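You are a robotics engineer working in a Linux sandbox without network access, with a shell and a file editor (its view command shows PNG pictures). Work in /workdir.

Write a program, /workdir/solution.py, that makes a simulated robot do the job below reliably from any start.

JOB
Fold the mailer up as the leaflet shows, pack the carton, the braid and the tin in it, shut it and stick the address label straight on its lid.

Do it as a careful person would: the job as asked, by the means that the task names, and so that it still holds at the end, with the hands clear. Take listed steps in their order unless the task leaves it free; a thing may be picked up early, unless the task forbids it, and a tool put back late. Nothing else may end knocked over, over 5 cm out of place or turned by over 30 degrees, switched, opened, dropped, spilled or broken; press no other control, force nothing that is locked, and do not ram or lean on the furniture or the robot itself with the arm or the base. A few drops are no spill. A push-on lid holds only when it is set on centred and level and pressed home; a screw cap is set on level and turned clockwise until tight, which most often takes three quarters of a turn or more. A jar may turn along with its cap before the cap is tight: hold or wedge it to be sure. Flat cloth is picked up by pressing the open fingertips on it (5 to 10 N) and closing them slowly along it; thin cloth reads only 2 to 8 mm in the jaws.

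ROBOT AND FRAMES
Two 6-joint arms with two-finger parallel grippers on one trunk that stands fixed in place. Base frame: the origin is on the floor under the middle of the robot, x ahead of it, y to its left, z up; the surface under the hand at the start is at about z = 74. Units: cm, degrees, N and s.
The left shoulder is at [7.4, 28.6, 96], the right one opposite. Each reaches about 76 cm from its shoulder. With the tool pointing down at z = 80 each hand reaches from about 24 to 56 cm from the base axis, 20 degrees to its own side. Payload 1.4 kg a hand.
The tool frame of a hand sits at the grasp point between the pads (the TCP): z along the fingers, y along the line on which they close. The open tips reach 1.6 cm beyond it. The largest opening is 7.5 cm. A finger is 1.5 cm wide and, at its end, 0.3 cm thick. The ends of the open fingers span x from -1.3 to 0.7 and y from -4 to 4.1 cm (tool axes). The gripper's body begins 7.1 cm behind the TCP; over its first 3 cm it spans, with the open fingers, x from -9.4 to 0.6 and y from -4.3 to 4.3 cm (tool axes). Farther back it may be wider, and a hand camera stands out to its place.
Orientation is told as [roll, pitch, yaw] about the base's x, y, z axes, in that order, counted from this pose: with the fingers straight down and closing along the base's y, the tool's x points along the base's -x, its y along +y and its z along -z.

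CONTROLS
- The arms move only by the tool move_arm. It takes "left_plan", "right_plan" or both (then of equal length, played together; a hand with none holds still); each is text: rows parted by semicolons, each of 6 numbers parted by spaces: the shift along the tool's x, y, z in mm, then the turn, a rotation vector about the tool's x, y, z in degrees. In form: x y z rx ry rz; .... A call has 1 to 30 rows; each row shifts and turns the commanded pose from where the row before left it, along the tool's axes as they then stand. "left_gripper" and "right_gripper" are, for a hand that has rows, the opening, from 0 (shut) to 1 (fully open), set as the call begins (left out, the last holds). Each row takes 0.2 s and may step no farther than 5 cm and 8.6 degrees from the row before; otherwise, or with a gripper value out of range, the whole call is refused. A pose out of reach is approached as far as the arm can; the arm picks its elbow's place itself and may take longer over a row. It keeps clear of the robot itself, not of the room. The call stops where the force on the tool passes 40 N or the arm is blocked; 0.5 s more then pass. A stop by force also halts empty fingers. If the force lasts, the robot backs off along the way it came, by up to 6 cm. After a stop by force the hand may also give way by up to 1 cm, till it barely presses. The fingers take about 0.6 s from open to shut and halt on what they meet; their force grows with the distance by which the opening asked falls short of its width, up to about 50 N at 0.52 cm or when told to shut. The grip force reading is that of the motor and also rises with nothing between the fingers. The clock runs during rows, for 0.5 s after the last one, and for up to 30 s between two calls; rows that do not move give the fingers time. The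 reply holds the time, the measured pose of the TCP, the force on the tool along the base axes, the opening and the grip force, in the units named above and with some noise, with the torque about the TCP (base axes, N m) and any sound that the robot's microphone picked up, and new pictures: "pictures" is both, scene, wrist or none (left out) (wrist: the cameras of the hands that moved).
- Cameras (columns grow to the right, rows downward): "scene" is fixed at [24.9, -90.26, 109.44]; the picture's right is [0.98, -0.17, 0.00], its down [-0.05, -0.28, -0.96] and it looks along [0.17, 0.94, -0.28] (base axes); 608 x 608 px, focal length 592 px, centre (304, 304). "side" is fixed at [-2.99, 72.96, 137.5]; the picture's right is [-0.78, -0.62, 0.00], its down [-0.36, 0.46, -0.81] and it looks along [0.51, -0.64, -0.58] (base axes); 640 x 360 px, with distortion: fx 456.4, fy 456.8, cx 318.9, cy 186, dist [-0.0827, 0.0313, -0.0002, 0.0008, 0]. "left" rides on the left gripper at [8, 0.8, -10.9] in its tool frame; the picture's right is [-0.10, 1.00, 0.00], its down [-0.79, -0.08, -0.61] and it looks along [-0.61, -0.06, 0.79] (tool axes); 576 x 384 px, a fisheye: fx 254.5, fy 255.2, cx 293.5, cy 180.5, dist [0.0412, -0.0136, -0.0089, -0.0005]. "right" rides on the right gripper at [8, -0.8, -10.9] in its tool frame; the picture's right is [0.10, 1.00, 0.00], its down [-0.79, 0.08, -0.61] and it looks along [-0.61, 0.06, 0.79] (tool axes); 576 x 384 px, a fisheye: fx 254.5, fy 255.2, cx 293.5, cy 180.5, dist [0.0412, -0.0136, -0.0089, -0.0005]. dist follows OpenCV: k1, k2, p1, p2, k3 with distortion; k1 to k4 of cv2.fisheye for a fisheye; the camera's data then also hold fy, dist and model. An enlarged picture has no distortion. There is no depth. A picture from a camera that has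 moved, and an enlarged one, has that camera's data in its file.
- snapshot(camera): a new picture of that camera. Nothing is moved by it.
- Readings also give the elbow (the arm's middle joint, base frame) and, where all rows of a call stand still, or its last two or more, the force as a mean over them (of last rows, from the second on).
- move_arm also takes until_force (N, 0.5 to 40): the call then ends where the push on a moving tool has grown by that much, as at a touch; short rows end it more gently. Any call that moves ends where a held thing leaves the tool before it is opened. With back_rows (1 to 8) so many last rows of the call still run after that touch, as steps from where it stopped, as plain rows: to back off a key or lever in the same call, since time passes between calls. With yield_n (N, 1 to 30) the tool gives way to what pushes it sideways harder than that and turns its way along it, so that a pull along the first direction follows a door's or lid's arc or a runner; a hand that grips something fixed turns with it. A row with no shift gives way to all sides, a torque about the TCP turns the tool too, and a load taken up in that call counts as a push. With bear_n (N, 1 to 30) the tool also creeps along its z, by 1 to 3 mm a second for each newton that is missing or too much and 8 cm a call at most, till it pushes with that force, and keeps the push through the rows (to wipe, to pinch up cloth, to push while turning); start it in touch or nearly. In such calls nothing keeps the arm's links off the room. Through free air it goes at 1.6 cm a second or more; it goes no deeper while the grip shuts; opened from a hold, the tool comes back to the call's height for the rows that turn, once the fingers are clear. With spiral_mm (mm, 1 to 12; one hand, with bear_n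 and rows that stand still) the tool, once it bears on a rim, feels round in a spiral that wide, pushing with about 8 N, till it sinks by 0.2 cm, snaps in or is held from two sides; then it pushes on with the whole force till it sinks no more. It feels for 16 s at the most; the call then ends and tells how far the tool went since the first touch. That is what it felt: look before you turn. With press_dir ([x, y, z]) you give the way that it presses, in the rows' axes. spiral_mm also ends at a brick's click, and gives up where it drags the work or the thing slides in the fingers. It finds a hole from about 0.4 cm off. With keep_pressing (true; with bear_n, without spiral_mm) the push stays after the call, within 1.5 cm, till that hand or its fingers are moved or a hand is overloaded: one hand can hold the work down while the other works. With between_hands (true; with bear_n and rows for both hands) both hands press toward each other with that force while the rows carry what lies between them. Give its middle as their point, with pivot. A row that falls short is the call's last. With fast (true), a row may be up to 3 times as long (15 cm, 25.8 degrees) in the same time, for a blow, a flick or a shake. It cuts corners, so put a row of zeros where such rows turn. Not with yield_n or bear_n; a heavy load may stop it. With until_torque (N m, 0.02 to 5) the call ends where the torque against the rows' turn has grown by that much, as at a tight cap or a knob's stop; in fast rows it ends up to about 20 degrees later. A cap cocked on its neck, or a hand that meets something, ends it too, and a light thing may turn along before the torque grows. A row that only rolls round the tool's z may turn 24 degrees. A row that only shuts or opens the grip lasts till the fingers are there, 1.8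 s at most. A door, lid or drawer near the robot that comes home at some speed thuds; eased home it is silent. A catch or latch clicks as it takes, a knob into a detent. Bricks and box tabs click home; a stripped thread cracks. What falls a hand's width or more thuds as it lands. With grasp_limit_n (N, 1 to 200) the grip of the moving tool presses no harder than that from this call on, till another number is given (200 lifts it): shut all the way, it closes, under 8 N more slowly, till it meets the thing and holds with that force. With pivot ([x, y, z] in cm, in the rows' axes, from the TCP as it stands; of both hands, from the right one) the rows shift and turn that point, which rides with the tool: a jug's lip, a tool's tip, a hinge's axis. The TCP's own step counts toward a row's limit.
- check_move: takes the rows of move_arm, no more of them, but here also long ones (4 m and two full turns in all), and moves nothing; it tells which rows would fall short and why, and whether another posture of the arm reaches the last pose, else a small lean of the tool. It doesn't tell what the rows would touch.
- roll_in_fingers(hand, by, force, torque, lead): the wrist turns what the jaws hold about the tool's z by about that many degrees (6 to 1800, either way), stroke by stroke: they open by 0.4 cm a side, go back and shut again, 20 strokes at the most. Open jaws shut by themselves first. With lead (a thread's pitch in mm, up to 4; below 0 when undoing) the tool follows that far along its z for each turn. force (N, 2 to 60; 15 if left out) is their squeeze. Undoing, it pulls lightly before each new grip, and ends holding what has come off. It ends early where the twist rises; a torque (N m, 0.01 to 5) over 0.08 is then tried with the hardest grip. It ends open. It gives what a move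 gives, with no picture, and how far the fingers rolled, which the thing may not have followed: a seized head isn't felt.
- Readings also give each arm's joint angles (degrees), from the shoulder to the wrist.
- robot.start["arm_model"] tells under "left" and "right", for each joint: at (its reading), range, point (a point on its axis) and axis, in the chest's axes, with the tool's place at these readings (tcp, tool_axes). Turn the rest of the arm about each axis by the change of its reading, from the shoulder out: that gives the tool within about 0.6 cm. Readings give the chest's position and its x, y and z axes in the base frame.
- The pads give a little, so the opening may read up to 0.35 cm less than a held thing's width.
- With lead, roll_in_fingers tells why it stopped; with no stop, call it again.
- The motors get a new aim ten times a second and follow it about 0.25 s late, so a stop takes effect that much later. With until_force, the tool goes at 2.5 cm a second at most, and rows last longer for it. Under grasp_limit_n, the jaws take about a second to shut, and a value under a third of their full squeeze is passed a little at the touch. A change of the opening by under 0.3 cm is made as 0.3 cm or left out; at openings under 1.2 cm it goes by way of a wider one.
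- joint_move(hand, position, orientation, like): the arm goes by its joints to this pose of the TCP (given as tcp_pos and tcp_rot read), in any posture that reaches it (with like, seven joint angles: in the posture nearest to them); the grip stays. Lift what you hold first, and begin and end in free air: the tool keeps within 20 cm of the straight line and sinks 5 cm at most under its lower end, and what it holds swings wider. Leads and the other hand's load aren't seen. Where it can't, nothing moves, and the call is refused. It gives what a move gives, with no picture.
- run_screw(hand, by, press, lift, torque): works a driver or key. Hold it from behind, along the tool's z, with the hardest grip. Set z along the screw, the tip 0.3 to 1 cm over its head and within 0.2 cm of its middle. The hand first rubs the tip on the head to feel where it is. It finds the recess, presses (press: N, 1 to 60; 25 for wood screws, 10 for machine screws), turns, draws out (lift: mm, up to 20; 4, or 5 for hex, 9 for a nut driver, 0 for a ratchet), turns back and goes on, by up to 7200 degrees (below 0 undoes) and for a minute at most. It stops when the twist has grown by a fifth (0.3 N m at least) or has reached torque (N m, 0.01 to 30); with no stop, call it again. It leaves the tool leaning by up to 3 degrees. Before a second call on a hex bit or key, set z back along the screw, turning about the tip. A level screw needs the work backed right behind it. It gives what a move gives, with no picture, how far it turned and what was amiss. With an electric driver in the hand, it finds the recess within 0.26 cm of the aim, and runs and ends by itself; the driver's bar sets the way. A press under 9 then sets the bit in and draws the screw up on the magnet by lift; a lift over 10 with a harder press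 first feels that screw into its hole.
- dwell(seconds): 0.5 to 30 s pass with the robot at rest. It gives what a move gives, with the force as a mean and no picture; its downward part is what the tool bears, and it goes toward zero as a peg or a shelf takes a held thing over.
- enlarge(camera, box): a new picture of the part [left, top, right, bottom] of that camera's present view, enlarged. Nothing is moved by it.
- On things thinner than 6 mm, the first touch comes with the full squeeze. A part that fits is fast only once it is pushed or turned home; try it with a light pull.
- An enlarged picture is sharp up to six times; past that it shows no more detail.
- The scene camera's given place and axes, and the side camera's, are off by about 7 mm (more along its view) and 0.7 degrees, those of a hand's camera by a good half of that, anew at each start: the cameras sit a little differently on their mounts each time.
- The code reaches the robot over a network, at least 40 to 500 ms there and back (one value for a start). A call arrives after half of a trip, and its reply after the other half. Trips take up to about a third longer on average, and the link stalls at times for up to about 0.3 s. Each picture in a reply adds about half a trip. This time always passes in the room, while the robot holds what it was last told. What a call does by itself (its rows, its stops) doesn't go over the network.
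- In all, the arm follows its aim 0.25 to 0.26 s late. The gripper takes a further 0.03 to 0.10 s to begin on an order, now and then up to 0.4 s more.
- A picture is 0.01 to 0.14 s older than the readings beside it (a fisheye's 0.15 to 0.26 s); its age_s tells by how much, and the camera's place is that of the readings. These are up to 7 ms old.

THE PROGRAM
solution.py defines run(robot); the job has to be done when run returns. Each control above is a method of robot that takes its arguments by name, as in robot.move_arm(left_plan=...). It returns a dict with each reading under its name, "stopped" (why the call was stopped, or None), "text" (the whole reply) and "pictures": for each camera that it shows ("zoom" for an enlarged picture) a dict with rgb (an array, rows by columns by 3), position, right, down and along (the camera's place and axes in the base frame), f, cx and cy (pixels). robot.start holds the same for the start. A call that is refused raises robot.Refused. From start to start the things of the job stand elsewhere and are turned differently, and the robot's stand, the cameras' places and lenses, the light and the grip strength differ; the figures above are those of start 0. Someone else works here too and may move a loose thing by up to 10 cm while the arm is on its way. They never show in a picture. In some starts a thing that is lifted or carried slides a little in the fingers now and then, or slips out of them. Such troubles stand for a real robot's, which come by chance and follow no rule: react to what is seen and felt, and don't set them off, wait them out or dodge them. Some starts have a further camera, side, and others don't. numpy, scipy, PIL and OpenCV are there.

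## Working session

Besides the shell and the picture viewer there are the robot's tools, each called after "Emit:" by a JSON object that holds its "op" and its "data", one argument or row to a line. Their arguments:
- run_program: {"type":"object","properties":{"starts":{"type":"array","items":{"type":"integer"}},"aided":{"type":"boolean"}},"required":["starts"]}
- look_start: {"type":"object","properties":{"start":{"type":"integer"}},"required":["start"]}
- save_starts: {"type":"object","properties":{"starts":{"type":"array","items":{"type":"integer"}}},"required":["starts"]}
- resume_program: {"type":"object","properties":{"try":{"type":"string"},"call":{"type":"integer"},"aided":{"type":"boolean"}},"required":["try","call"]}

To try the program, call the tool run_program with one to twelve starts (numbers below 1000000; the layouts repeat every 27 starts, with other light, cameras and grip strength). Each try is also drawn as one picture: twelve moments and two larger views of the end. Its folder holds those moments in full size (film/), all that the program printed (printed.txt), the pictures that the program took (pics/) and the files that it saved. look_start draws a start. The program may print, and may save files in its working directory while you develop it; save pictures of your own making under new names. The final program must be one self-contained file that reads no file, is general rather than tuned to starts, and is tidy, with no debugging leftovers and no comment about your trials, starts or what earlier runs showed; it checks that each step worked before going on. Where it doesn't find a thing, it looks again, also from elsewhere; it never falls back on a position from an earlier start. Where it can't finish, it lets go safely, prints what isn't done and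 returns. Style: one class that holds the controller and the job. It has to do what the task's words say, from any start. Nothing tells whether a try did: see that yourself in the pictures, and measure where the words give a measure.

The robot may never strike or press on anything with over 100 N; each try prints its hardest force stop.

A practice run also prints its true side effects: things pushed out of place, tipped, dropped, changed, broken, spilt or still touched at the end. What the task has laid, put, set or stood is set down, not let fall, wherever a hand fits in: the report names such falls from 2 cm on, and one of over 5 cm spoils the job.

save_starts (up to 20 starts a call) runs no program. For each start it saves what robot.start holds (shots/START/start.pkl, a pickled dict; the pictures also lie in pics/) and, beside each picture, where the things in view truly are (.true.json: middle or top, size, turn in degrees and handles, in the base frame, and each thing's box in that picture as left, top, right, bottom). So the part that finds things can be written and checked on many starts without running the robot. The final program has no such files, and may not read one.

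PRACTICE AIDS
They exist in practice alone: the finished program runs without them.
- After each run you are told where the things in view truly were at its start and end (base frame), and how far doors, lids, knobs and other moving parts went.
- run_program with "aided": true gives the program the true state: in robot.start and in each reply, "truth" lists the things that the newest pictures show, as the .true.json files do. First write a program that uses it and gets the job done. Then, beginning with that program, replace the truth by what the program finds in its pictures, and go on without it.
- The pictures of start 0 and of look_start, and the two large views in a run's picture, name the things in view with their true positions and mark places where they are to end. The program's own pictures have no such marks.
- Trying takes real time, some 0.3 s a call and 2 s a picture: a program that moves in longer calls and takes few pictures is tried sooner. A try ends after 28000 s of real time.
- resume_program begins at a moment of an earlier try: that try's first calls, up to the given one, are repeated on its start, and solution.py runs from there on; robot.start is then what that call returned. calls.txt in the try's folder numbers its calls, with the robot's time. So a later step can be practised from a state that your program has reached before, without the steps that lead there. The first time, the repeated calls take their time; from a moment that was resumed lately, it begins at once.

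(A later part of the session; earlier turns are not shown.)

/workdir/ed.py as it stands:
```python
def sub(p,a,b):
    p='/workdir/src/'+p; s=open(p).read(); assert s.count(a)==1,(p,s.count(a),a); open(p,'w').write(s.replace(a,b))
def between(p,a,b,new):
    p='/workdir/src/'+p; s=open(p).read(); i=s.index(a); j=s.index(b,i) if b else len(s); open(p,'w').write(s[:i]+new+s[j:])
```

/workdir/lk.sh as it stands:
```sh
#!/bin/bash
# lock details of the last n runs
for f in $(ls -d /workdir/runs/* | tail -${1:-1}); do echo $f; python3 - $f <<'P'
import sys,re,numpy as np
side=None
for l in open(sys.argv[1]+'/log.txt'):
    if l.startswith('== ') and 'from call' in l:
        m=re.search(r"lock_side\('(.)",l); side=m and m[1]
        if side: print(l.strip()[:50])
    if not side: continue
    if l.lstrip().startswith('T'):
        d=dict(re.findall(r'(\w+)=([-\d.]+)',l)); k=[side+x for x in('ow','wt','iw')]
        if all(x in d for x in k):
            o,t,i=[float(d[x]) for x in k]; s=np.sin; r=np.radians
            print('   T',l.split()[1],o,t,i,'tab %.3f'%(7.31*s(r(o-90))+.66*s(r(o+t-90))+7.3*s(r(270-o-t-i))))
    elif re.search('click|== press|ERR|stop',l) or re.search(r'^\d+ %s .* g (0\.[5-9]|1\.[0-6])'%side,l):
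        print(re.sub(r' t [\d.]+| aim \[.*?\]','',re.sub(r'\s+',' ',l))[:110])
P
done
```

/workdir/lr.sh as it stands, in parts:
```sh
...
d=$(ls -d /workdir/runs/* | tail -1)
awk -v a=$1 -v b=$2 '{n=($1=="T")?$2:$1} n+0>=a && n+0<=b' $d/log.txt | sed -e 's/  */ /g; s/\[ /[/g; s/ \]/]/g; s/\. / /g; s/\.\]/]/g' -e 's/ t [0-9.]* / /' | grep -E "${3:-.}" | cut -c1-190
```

Emit:
{"op": "run_program", "data": {
  "starts": [27,55,85,113],
  "aided": true
}}

```text
start 27: the program ran to its end; ended at 525 s after 337 calls; force stops 0; side effects: none; picture: runs/076_start27/film.png
truly, at the start (base frame, cm): mailer middle [38.9, 1.0, 74.1], turned -22.0 degrees; carton middle [37.7, -37.2, 75.2], turned -42.0 degrees; mailer inside top [39.0, 1.4, 74.3], turned -22.0 degrees; braid middle [43.5, -31.4, 75.2], turned -49.0 degrees; tin middle [49.3, -25.4, 75.2], turned -37.0 degrees; address label middle [40.3, 43.1, 81.5], turned -97.0 degrees; mailer left back ear middle [31.6, 13.2, 74.1], turned to 0.0 degrees (shut 90.0, open 0.0); mailer left outer wall middle [26.8, 5.8, 74.1], turned to -0.0 degrees (shut 90.0, open 0.0); mailer left wall top middle [23.1, 7.3, 74.1], turned to -0.0 degrees (shut 90.0, open 0.0); mailer back wall middle [42.1, 9.2, 74.1], turned to -0.0 degrees (shut 90.0, open 0.0); mailer left lid wing middle [35.1, 21.2, 74.1], turned to 0.0 degrees (shut 90.0, open 0.0); mailer left inner wall middle [19.5, 8.7, 74.1], turned to -0.0 degrees (shut 90.0, open 0.0); order tray middle [43.5, -31.4, 74.6], turned -45.0 degrees; mailer left front ear middle [25.2, -2.8, 74.1], turned to -0.0 degrees (shut 90.0, open 0.0); mailer lid middle [45.3, 17.3, 74.1], turned to -0.0 degrees (shut 90.0, open 0.0); mailer front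 wall middle [35.6, -7.1, 74.1], turned to 0.0 degrees (shut 90.0, open 0.0)
truly, at the end (base frame, cm): mailer middle [33.8, 2.6, 75.0], turned -87.0 degrees; carton middle [37.3, -38.3, 75.2], turned -40.0 degrees; mailer inside top [34.3, 2.7, 75.1], turned -87.0 degrees; braid middle [43.0, -32.4, 75.2], turned -47.0 degrees; tin middle [48.7, -26.3, 75.2], turned -35.0 degrees; address label middle [40.3, 43.1, 81.5], turned -97.0 degrees; mailer left back ear middle [41.8, 14.3, 74.2], turned to 0.0 degrees (shut 90.0, open 0.0); mailer left outer wall middle [33.2, 15.6, 75.0], turned to 0.0 degrees (shut 90.0, open 0.0); mailer right front ear middle [31.9, -6.5, 79.0], turned to 87.9 degrees (shut 90.0, open 0.0); mailer left front ear middle [31.0, 11.6, 79.0], turned to 88.1 degrees (shut 90.0, open 0.0); mailer left wall top middle [33.0, 19.6, 75.0], turned to -0.0 degrees (shut 90.0, open 0.0); mailer right back ear middle [42.9, -5.9, 76.5], turned to 89.8 degrees (shut 90.0, open 0.0); mailer right outer wall middle [34.5, -10.3, 75.0], turned to 0.0 degrees (shut 90.0, open 0.0); mailer back wall middle [42.6, 3.1, 74.2], turned to 9.6 degrees (shut 90.0, open 0.0); mailer front wall middle [29.2, 2.4, 79.4], turned to 87.8 degrees (shut 90.0, open 0.0); mailer left inner wall middle [32.8, 23.5, 75.0], turned to 0.1 degrees (shut 90.0, open 0.0)
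truly, parts that move: mailer left back ear turns from 90 (shut) to 0 (open) degrees: 0 at the start, 0 to 0.1 on the way, 0 at the end; mailer left outer wall turns from 90 (shut) to 0 (open) degrees: -0 at the start, -0.8 to 0.3 on the way, 0 at the end; mailer left wall top turns from 90 (shut) to 0 (open) degrees: -0 at the start, -0.1 to 0.2 on the way, -0 at the end; mailer back wall turns from 90 (shut) to 0 (open) degrees: -0 at the start, -0 to 32.2 on the way, 9.6 at the end; mailer left lid wing turns from 90 (shut) to 0 (open) degrees: 0 at the start, 0 to 0.1 on the way, -0 at the end; mailer left inner wall turns from 90 (shut) to 0 (open) degrees: -0 at the start, -0.1 to 0.2 on the way, 0.1 at the end; mailer left front ear turns from 90 (shut) to 0 (open) degrees: -0 at the start, -34.2 to 172 on the way, 88.1 at the end; mailer lid turns from 90 (shut) to 0 (open) degrees: -0 at the start, -0.1 to 0.1 on the way, -0.1 at the end

start 55: the program ran to its end; ended at 37 s after 25 calls; force stops 0; side effects: none; picture: runs/076_start55/film.png
truly, at the start (base frame, cm): mailer middle [45.6, -3.5, 74.1], turned -109.0 degrees; carton middle [58.6, -35.9, 75.2], turned 93.0 degrees; mailer inside top [46.0, -3.6, 74.3], turned -109.0 degrees; braid middle [50.4, -36.0, 75.2], turned 86.0 degrees; tin middle [42.1, -36.0, 75.2], turned 98.0 degrees; address label middle [49.9, 39.5, 81.5], turned -106.0 degrees; mailer front wall middle [37.3, -0.7, 74.1], turned to 0.0 degrees (shut 90.0, open 0.0); mailer left front ear middle [41.1, 9.9, 74.1], turned to -0.0 degrees (shut 90.0, open 0.0); mailer right front ear middle [33.8, -11.4, 74.1], turned to -0.0 degrees (shut 90.0, open 0.0); mailer left outer wall middle [49.8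, 8.8, 74.1], turned to -0.0 degrees (shut 90.0, open 0.0); mailer left wall top middle [51.1, 12.6, 74.1], turned to 0.0 degrees (shut 90.0, open 0.0); mailer right outer wall middle [41.5, -15.8, 74.1], turned to -0.0 degrees (shut 90.0, open 0.0); mailer left inner wall middle [52.3, 16.3, 74.1], turned to 0.0 degrees (shut 90.0, open 0.0); mailer right wall top middle [40.2, -19.6, 74.1], turned to 0.0 degrees (shut 90.0, open 0.0); mailer back wall middle [54.0, -6.3, 74.1], turned to -0.0 degrees (shut 90.0, open 0.0); mailer left back ear middle [57.5, 4.4, 74.1], turned to 0.0 degrees (shut 90.0, open 0.0)
truly, at the end (base frame, cm): mailer middle [39.2, -0.6, 74.2], turned -97.0 degrees; carton middle [58.6, -35.9, 75.2], turned 93.0 degrees; mailer inside top [39.6, -0.7, 74.3], turned -97.0 degrees; braid middle [50.4, -36.0, 75.2], turned 86.0 degrees; tin middle [42.1, -36.0, 75.2], turned 98.0 degrees; address label middle [49.9, 39.5, 81.5], turned -106.0 degrees; mailer left front ear middle [31.9, 11.6, 74.2], turned to 0.0 degrees (shut 90.0, open 0.0); mailer right front ear middle [29.3, -10.8, 74.2], turned to 0.0 degrees (shut 90.0, open 0.0); mailer right outer wall middle [37.7, -13.5, 74.2], turned to 0.0 degrees (shut 90.0, open 0.0); mailer right wall top middle [37.2, -17.5, 74.2], turned to 0.1 degrees (shut 90.0, open 0.0); mailer left outer wall middle [40.7, 12.3, 74.1], turned to -0.0 degrees (shut 90.0, open 0.0); mailer left wall top middle [41.2, 16.3, 74.2], turned to 0.0 degrees (shut 90.0, open 0.0); mailer right inner wall middle [36.7, -21.3, 74.2], turned to 0.0 degrees (shut 90.0, open 0.0); mailer front wall middle [30.5, 0.4, 74.2], turned to 0.0 degrees (shut 90.0, open 0.0); mailer left inner wall middle [41.7, 20.1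, 74.2], turned to 0.0 degrees (shut 90.0, open 0.0); mailer right back ear middle [46.4, -12.8, 74.2], turned to 0.0 degrees (shut 90.0, open 0.0)
truly, parts that move: mailer front wall turns from 90 (shut) to 0 (open) degrees: 0 at the start, 0 to 0 on the way, 0 at the end; mailer left front ear turns from 90 (shut) to 0 (open) degrees: -0 at the start, -0 to -0 on the way, 0 at the end; mailer right front ear turns from 90 (shut) to 0 (open) degrees: -0 at the start, -0 to -0 on the way, 0 at the end; mailer left outer wall turns from 90 (shut) to 0 (open) degrees: -0 at the start, -0 to -0 on the way, -0 at the end; mailer left wall top turns from 90 (shut) to 0 (open) degrees: 0 at the start, 0 to 0 on the way, 0 at the end; mailer right outer wall turns from 90 (shut) to 0 (open) degrees: -0 at the start, -0 to -0 on the way, 0 at the end; mailer left inner wall turns from 90 (shut) to 0 (open) degrees: 0 at the start, 0 to 0 on the way, 0 at the end; mailer right wall top turns from 90 (shut) to 0 (open) degrees: 0 at the start, 0 to 0.1 on the way, 0.1 at the end

start 85: the program ran to its end; ended at 544 s after 344 calls; force stops 0; side effects: none; picture: runs/076_start85/film.png
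truly, at the start (base frame, cm): mailer middle [48.9, 12.1, 74.1], turned -124.0 degrees; carton middle [45.9, -29.4, 75.2], turned -97.0 degrees; mailer inside top [49.3, 11.9, 74.3], turned -124.0 degrees; braid middle [54.0, -30.8, 75.2], turned -104.0 degrees; tin middle [62.2, -32.2, 75.2], turned -92.0 degrees; address label middle [43.3, 39.3, 81.5], turned -79.0 degrees; label feeder middle [47.3, 40.0, 77.7], turned -79.0 degrees; mailer left front ear middle [48.0, 26.3, 74.1], turned to -0.0 degrees (shut 90.0, open 0.0); mailer front wall middle [41.6, 17.0, 74.1], turned to 0.0 degrees (shut 90.0, open 0.0); order tray middle [54.0, -30.8, 74.6], turned -100.0 degrees; mailer left wall top middle [58.3, 26.3, 74.1], turned to 0.0 degrees (shut 90.0, open 0.0); mailer left outer wall middle [56.1, 23.0, 74.1], turned to -0.0 degrees (shut 90.0, open 0.0); mailer left inner wall middle [60.5, 29.5, 74.1], turned to 0.0 degrees (shut 90.0, open 0.0)
truly, at the end (base frame, cm): mailer middle [34.9, 2.7, 74.2], turned -85.0 degrees; carton middle [45.9, -30.2, 75.2], turned -95.0 degrees; mailer inside top [35.3, 2.7, 74.3], turned -85.0 degrees; braid middle [54.0, -31.3, 75.2], turned -102.0 degrees; tin middle [62.2, -32.5, 75.2], turned -90.0 degrees; address label middle [43.3, 39.3, 81.5], turned -79.0 degrees; mailer left outer wall middle [33.7, 15.6, 74.2], turned to -0.0 degrees (shut 90.0, open 0.0); mailer left back ear middle [42.5, 14.7, 74.2], turned to 0.1 degrees (shut 90.0, open 0.0); mailer left front ear middle [31.1, 11.7, 77.7], turned to 82.5 degrees (shut 90.0, open 0.0); mailer right front ear middle [32.9, -6.7, 77.7], turned to 85.3 degrees (shut 90.0, open 0.0); mailer left wall top middle [33.3, 19.6, 74.2], turned to 0.1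 degrees (shut 90.0, open 0.0); mailer right outer wall middle [36.1, -10.3, 74.2], turned to 0.0 degrees (shut 90.0, open 0.0); mailer back wall middle [43.7, 3.5, 74.2], turned to -0.0 degrees (shut 90.0, open 0.0); mailer right back ear middle [44.6, -7.7, 74.2], turned to 0.6 degrees (shut 90.0, open 0.0); mailer left inner wall middle [32.9, 23.5, 74.2], turned to 0.0 degrees (shut 90.0, open 0.0); mailer front wall middle [29.7, 2.2, 77.8], turned to 89.3 degrees (shut 90.0, open 0.0)
truly, parts that move: mailer left front ear turns from 90 (shut) to 0 (open) degrees: -0 at the start, -35.3 to 172 on the way, 82.5 at the end; mailer front wall turns from 90 (shut) to 0 (open) degrees: 0 at the start, 0 to 148.9 on the way, 89.3 at the end; mailer left wall top turns from 90 (shut) to 0 (open) degrees: 0 at the start, 0 to 0.1 on the way, 0.1 at the end; mailer left outer wall turns from 90 (shut) to 0 (open) degrees: -0 at the start, -0 to 0.1 on the way, -0 at the end; mailer left inner wall turns from 90 (shut) to 0 (open) degrees: 0 at the start, 0 to 0.1 on the way, 0 at the end; mailer right front ear turns from 90 (shut) to 0 (open) degrees: -0 at the start, -35.3 to 172 on the way, 85.3 at the end; mailer right inner wall turns from 90 (shut) to 0 (open) degrees: 0 at the start, 0 to 0 on the way, -0 at the end; mailer right wall top turns from 90 (shut) to 0 (open) degrees: 0 at the start, 0 to 0.2 on the way, 0.1 at the end

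start 113: the program ran to its end; ended at 517 s after 334 calls; force stops 0; side effects: none; picture: runs/076_start113/film.png
truly, at the start (base frame, cm): mailer middle [40.5, 5.3, 74.1], turned -93.0 degrees; carton middle [47.9, -28.7, 75.2], turned 177.0 degrees; mailer inside top [40.9, 5.3, 74.3], turned -93.0 degrees; braid middle [47.0, -36.9, 75.2], turned 170.0 degrees; tin middle [46.2, -45.1, 75.2], turned -178.0 degrees; address label middle [42.0, 38.3, 81.5], turned -115.0 degrees; label feeder middle [45.7, 36.6, 77.7], turned -115.0 degrees; mailer left inner wall middle [41.5, 26.2, 74.1], turned to 0.0 degrees (shut 90.0, open 0.0); mailer left wall top middle [41.3, 22.3, 74.1], turned to 0.0 degrees (shut 90.0, open 0.0); mailer left front ear middle [32.4, 17.0, 74.1], turned to -0.0 degrees (shut 90.0, open 0.0); mailer left outer wall middle [41.1, 18.3, 74.1], turned to -0.0 degrees (shut 90.0, open 0.0); order tray middle [47.0, -36.9, 74.6], turned 174.0 degrees; mailer left back ear middle [49.6, 16.2, 74.1], turned to 0.0 degrees (shut 90.0, open 0.0); mailer front wall middle [31.7, 5.7, 74.1], turned to -0.0 degrees (shut 90.0, open 0.0); mailer left lid wing middle [58.3, 15.4, 74.1], turned to 0.0 degrees (shut 90.0, open 0.0)
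truly, at the end (base frame, cm): mailer middle [36.5, 2.8, 74.1], turned -85.0 degrees; carton middle [47.8, -28.8, 75.2], turned 177.0 degrees; mailer inside top [36.9, 2.9, 74.3], turned -85.0 degrees; braid middle [47.0, -37.0, 75.2], turned 170.0 degrees; tin middle [46.2, -45.2, 75.2], turned -178.0 degrees; address label middle [42.0, 38.3, 81.5], turned -115.0 degrees; mailer left outer wall middle [35.4, 15.8, 74.2], turned to 0.0 degrees (shut 90.0, open 0.0); mailer left front ear middle [32.8, 11.8, 77.7], turned to 84.3 degrees (shut 90.0, open 0.0); mailer left back ear middle [44.2, 14.8, 74.2], turned to 0.2 degrees (shut 90.0, open 0.0); mailer right front ear middle [34.3, -6.6, 77.7], turned to 84.4 degrees (shut 90.0, open 0.0); mailer left wall top middle [35.1, 19.8, 74.2], turned to -0.0 degrees (shut 90.0, open 0.0); mailer right outer wall middle [37.5, -10.1, 74.2], turned to 0.0 degrees (shut 90.0, open 0.0); mailer back wall middle [45.2, 3.5, 74.2], turned to 0.0 degrees (shut 90.0, open 0.0); mailer right back ear middle [46.0, -7.7, 74.2], turned to 0.1 degrees (shut 90.0, open 0.0); mailer front wall middle [31.3, 2.4, 77.8], turned to 89.0 degrees (shut 90.0, open 0.0); mailer right wall top middle [37.8, -14.1, 74.2], turned to 0.1 degrees (shut 90.0, open 0.0)
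truly, parts that move: mailer left inner wall turns from 90 (shut) to 0 (open) degrees: 0 at the start, 0 to 0 on the way, 0 at the end; mailer left wall top turns from 90 (shut) to 0 (open) degrees: 0 at the start, 0 to 0 on the way, -0 at the end; mailer left front ear turns from 90 (shut) to 0 (open) degrees: -0 at the start, -32.2 to 172 on the way, 84.3 at the end; mailer left outer wall turns from 90 (shut) to 0 (open) degrees: -0 at the start, -0 to 0.2 on the way, 0 at the end; mailer left back ear turns from 90 (shut) to 0 (open) degrees: 0 at the start, 0 to 0.2 on the way, 0.2 at the end; mailer front wall turns from 90 (shut) to 0 (open) degrees: -0 at the start, -0 to 148.2 on the way, 89 at the end; mailer left lid wing turns from 90 (shut) to 0 (open) degrees: 0 at the start, 0 to 0.1 on the way, 0.1 at the end; mailer right inner wall turns from 90 (shut) to 0 (open) degrees: 0 at the start, 0 to 0.2 on the way, 0.1 at the end
```

```bash
cd /workdir; python3 sm.py 4
```

```text
# 076_start113 look_around@0 square_up@11:(39 3 -90 0) back_ear_r@31:PRESS21/10/-1.1,129/0,AGREE0.32,123/0,AGREE0.80 back_ear_l@60:PRESS21/7/-1.1,128/0,AGREE0.30,133/0,AGREE0.70 stand_front@89:148,88,AGREE0.80 front_ear_l@119:95/96,AGREE0.80 front_ear_r@132:104/95,AGREE0.82 raise_back@145:AGREE0.66,AGREE0.66 roll_r@167 lock_r@177:PRESS18/6/-1.2,PRESS22/1/-1.2,PRESS18/8/-1.2,PRESS22/1/-1.2,PRESS18/5/-1.2,PRESS22/2/-1.2,PRESS18/8/-1.2,PRESS22/1/-1.2,ERR Trouble('the right side wall would not lock') lock_side:1254 END 334 real 661
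  off [-0.8  0.4  1. ] back_ear_r(0.0 -4.5 -0.7) back_ear_l(-0.3 4.4 -0.1) front_ear_r(-0.1 -0.6 0.4) roll_r(0.9 1.3 3.3)
# 076_start27 look_around@0 square_up@11:(39 4.5 -90 0) back_ear_r@45:82/90 back_ear_l@65:PRESS21/7/-1.1,132/0,AGREE0.33,130/0,AGREE0.78 stand_front@94:149,89,AGREE0.81 front_ear_l@123:92/94,AGREE0.80 front_ear_r@136:88/95 raise_back@149:32,12,11,AGREE0.74,AGREE0.69 roll_r@171:TILT4 lock_r@181:PRESS22/1/-1.2,TILT5,TILT5,TILT3,PRESS22/1/-1.2,TILT7,TILT5,TILT3,PRESS22/1/-1.2,TILT9,TILT7,TILT6,PRESS18/19/-1.0,PRESS22/2/-1.2,TILT9,ERR Trouble('the right side wall would not lock') lock_side:1254,TILT9 END 337 real 739
  off [ 0.1 -1.4 -2.7] back_ear_l(0.5 4.3 1.2) roll_r(0.3 1.1 -4.4)
# 076_start55 look_around@0 square_up@11:(39 0 -90 0),ERR Trouble('the flat mailer was not found') square_up:1017 survey:910 END 25 real 50
# 076_start85 look_around@0 square_up@11:(39 3 -90 0),CAL7/1.2 back_ear_r@38:PRESS21/10/-1.1,130/0,AGREE0.34,130/0,AGREE0.80 back_ear_l@67:PRESS21/7/-1.1,126/0,AGREE0.30,130/0,AGREE0.63 stand_front@96:149,89,AGREE0.76 front_ear_l@129:92/94,AGREE0.81 front_ear_r@142:102/94,AGREE0.83 raise_back@155:AGREE0.71,AGREE0.71 roll_r@177 lock_r@187:PRESS18/8/-1.2,PRESS22/2/-1.2,PRESS18/5/-1.2,PRESS22/1/-1.2,PRESS18/6/-1.2,PRESS22/2/-1.2,PRESS18/4/-1.2,PRESS22/1/-1.2,ERR Trouble('the right side wall would not lock') lock_side:1254 END 344 real 672
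  off [-0.9 -1.1 -2.2] back_ear_r(0.3 -4.5 0.0) back_ear_l(0.0 4.5 -0.2) roll_r(0.6 0.8 2.2)
```

```bash
cd /workdir
sed -n '/crease_back_ear(.right/,/crease_back_ear(.left/p' runs/076_start113/log.txt | sed -e 's/  */ /g; s/ t [0-9.]* / /' | cut -c1-130 | head -36
```

```text
== job.crease_back_ear('right') from call 31 real 59
32 l aim [-2.5 7.5 1.3] err [0.02 0.18 0.14] rot [0.2 0. 0.4] F [ 1. -1. 1.] g 0.0 38.9 
33 l aim [-2.5 7.5 0.4] err [0.06 0.12 0.22] rot [ 0.2 -0. 0.3] F [2. 2. 1.] g 0.0 37.7 
34 l aim [-2.5 7.5 0.1] err [0.05 0.02 0.17] rot [0.1 0. 0.3] F [1. 2. 0.] g 0.0 39.1 
35 l aim [-2.5 7.5 -0.2] err [ 0.08 -0.03 0.3 ] rot [-0.1 -0.1 0.3] F [-0. 2. 3.] g 0.0 38.9 
36 l aim [-2.5 7.5 -0.5] err [ 0.15 -0.07 0.54] rot [-0.6 -0.6 0.3] F [-2. -7. 5.] g 0.0 38.4 
37 l aim [-2.5 7.5 -0.8] err [ 0.16 -0.11 0.77] rot [-0.8 -0.9 0.3] F [-2. -1. 10.] g 0.0 39.0 
== press l 21 up -1.10 felt 10 in 5
38 r aim [11.88 8.2 9.37] err [0.08 0.16 0.19] rot [ 0.2 0.2 -0.5] F [ 3. -7. -0.] g 4.54 0.1 
39 r aim [11.88 8.2 1.57] err [-0.19 0.14 0.3 ] rot [ 0.2 0.2 -0.2] F [1. 0. 2.] g 4.54 0.1 
40 r aim [11.88 8.2 0.37] err [ 0.14 -0.12 -0.5 ] rot [-0.3 -0.3 -0.2] F [ 1. -2. 17.] g 4.51 0.0 
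41 r aim [11.43 8.2 0.37] err [-3.88 0.04 0.19] rot [0.1 8.7 0.4] F [ 1. -3. 2.] g 4.54 0.3 
41 l aim [-2.5 7.5 -0.8] err [2.46 0.38 1.28] rot [ 0.7 -6.1 -0.7] F [0. 2. 0.] g 0.0 38.8 
42 r aim [10.34 8.2 3.36] err [-3.85 0.2 0.26] rot [0.2 9.4 0.2] F [-3. 7. -2.] g 4.54 0.0 
42 l aim [-2.5 7.5 -0.8] err [2.38 0.44 1.28] rot [ 0.5 -6. -0.6] F [-1. -5. 1.] g 0.0 38.8 
43 r aim [12.49 8.2 2.16] err [ 0.01 0.04 -0.06] rot [-0.3 -0.4 -0.5] F [-2. 7. -1.] g 4.54 0.0 
43 l aim [-2.5 7.5 -0.8] err [1.33 0.28 0.78] rot [ 0.1 -4. 0.2] F [ 3. -2. 3.] g 0.0 38.7 
44 r aim [11.88 8.2 1.57] err [-0.1 0.18 0.23] rot [0.3 0.5 0.1] F [ 2. -3. 0.] g 4.54 0.1 
45 r aim [11.88 8.2 0.37] err [ 0.09 -0.09 -0.52] rot [-0.1 -0.1 0.1] F [-1. 4. 19.] g 4.51 0.1 
46 r aim [11.43 8.2 0.37] err [-3.97 0. 0.23] rot [0. 8.9 0.3] F [ 0. -2. 2.] g 4.54 0.1 
46 l aim [-2.5 7.5 -0.8] err [2.46 0.21 1.21] rot [ 0.3 -6. -0.5] F [-1. -2. -0.] g 0.0 39.0 
47 r aim [10.34 8.2 3.36] err [-3.96 0.41 0.49] rot [0.5 9.5 0.3] F [ 1. -1. 0.] g 4.54 0.1 
47 l aim [-2.5 7.5 -0.8] err [2.36 0.29 1.21] rot [ 0.3 -6. -0.4] F [ 0. 3. -0.] g 0.0 38.7 
48 r aim [12.49 8.2 2.16] err [-0.07 0.04 -0.16] rot [-0.4 -0.3 -0.4] F [-1. 4. -1.] g 4.54 0.1 
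48 l aim [-2.5 7.5 -0.8] err [1.22 0.27 0.81] rot [ 0.3 -3.7 0.3] F [4. 3. 2.] g 0.0 38.6 
49 r aim [11.88 8.2 1.57] err [-0.17 0.14 0.16] rot [0.3 0.4 0.1] F [ 2. -7. 2.] g 4.54 0.0 
50 r aim [11.88 8.2 0.37] err [ 0.04 -0.07 -0.49] rot [-0.2 -0.2 0.1] F [ 0. -1. 15.] g 4.51 0.1 
51 r aim [11.43 8.2 0.37] err [-3.89 0.12 0.15] rot [0.1 8.8 0.3] F [ 3. -7. 2.] g 4.54 0.2 
51 l aim [-2.5 7.5 -0.8] err [2.42 0.2 1.26] rot [ 0.4 -5.9 -0.6] F [-3. -5. 1.] g 0.0 38.7 
52 r aim [10.34 8.2 3.36] err [-3.96 0.25 0.24] rot [0.2 9.4 0.5] F [ 1. 1. -3.] g 4.54 0.1 
52 l aim [-2.5 7.5 -0.8] err [2.36 0.32 1.32] rot [ 0.4 -6. -0.6] F [ 1. 6. -1.] g 0.0 38.6 
53 r aim [12.49 8.2 2.16] err [ 0.07 0.05 -0.23] rot [-0.2 -0.3 -0.4] F [-1. 4. -1.] g 4.54 0.1 
53 l aim [-2.5 7.5 -0.8] err [1.25 0.28 0.78] rot [ 0.1 -4. 0.3] F [3. 3. 4.] g 0.0 38.7 
54 r aim [3.69 8.2 2. ] err [ 0.38 -0.01 -0.5 ] rot [-0.3 -1.3 -0.1] F [-1. 0. 2.] g 4.54 0.0 
 T 55 [[39.7, 6.5, 74.1], -87.0, 0]
56 r aim [10.56 8.2 8.67] err [-0.07 0.07 -0.16] rot [-0. 0.3 -0.4] F [-1. 2. -2.] g 4.54 0.0 
```

```bash
cd /workdir; tail -22 runs/076_start55/log.txt | sed -e 's/  */ /g; s/ t [0-9.]* / /' | cut -c1-250; ls runs/076_start55/pics/*.png; sed -n '/def press/,/def unpin/p' src/1_core.py
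```

```text
12 r aim [ 9.43 -0.87 1.3 ] err [0.05 0.15 0.16] rot [ 0.2 -0.2 0.2] F [ 1. -1. 2.] g 0.0 46.0 
13 l aim [-9.43 -3.13 0.2 ] err [ 0.03 -0.81 -0.38] rot [-1.3 -0.3 -0.3] F [-1. 8. 16.] g 0.0 46.0 
13 r aim [ 9.43 -0.87 0.2 ] err [ 0.21 -0.73 -0.07] rot [-1.2 -0.3 0.4] F [ 5. 7. 18.] g 0.0 46.6 
14 l aim [ -8.59 -13.96 0.2 ] err [ 0.47 -0.4 -0.18] rot [-0.2 -1.3 -0. ] F [-2. 9. 17.] g 0.0 45.9 
14 r aim [ 8.11 -4.89 0.2 ] err [ 0.38 -1.31 0.09] rot [-2.8 -0.1 1.1] F [ 3. 8. 18.] g 0.0 46.0 
15 l aim [ -8.59 -13.96 8.3 ] err [ 0.12 -0.09 -0.02] rot [-0.2 -0.3 0. ] F [-1. 1. -2.] g 0.0 46.1 
15 r aim [ 8.11 -4.89 8.3 ] err [-0.08 -0.17 0.01] rot [-0.7 0.2 0.3] F [ 0. -0. -3.] g 0.0 46.2 
16 l aim [-11. -6. 17.] err [ 0.08 -0.03 -0.17] rot [-0.1 -0.1 -0.2] F [-1. 1. -2.] g 7.48 0.1 
16 r aim [11. -6. 17.] err [-0.06 0. -0.14] rot [-0.3 0.1 0.2] F [ 1. -1. -3.] g 7.45 0.1 
 T 17 [[39.2, -0.6, 74.2], -97.0, 0]
 T 18 [[39.2, -0.6, 74.2], -97.0, 0]
19 l aim [-11. -6. 17.] err [ 0.11 -0.04 -0.1 ] rot [-0. -0.2 -0.3] F [ 0. 1. -1.] g 7.48 0.1 
19 r aim [11. -6. 17.] err [-0.1 -0.01 -0.05] rot [-0.2 0.2 0.3] F [-1. 0. -2.] g 7.45 0.0 
 T 20 [[39.2, -0.6, 74.2], -97.0, 0]
 T 21 [[39.2, -0.6, 74.2], -97.0, 0]
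22 l aim [-11. -6. 17.] err [ 0.03 0. -0.03] rot [-0.1 -0.2 -0.2] F [-0. -0. -2.] g 7.48 0.1 
22 r aim [11. -6. 17.] err [-0.11 0. -0.03] rot [-0.2 0.2 0.3] F [-0. 1. -2.] g 7.45 0.1 
 T 23 [[39.2, -0.6, 74.2], -97.0, 0]
 T 24 [[39.2, -0.6, 74.2], -97.0, 0]
ERR Trouble('the flat mailer was not found') square_up:1017 survey:910
 T 25 [[39.2, -0.6, 74.2], -97.0, 0]
== end at call 25 real 50
runs/076_start55/pics/000_left.png
runs/076_start55/pics/000_right.png
runs/076_start55/pics/000_scene.png
runs/076_start55/pics/000_side.png
runs/076_start55/pics/003_left.png
runs/076_start55/pics/004_right.png
runs/076_start55/pics/007_left.png
runs/076_start55/pics/008_right.png
runs/076_start55/pics/011_left.png
runs/076_start55/pics/012_right.png
runs/076_start55/pics/021_left.png
runs/076_start55/pics/022_right.png
runs/076_start55/pics/025_left.png
runs/076_start55/pics/026_right.png
runs/076_start55/pics/028_left.png
runs/076_start55/pics/029_right.png
runs/076_start55/pics/030_zoom.png
    def press(self, hand, at, force, up=.6):
        """Feels its way down onto something and bears on it, at(height, push) being the pose; gives both."""
        push = 0
        for _ in range(10):
            self.go(hand, at(up, push), step=.5)
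            felt = self.reply[f'{hand}_force'][2]
            if push and abs(felt - force) < 4 or up < -1:
                break
            up, push = (up + (felt - 2 - 1.4 * push) / 24, (force - 2) / 1.4) if felt > 6 else (up - .3, push)
        return up, push

    def pin(self, hand, u, v, tilt=25, force=21, above=9):
        """Holds the card down on the table with one hand's shut fingertips."""
        def at(up, force=0):
            return leaning(pitch, up, force)

        def leaning(pitch, up, force=0):
            return pose((u, v, CARD + up), across(hand, tilt, pitch), tip_for(pitch), -force * Z)

        pitch = self.least_pitch(hand, lambda p: [leaning(p, 0), leaning(p, 9)], range(0, 33, 8))
        self.go(hand, at(above), at(1), grip=0)
        up, push = self.press(hand, at, force, .1)
        self.pinned = hand, np.array([u, v, CARD + up]), across(hand, tilt, pitch), tip_for(pitch), -push * Z

    def unpin(self, up=9):
```

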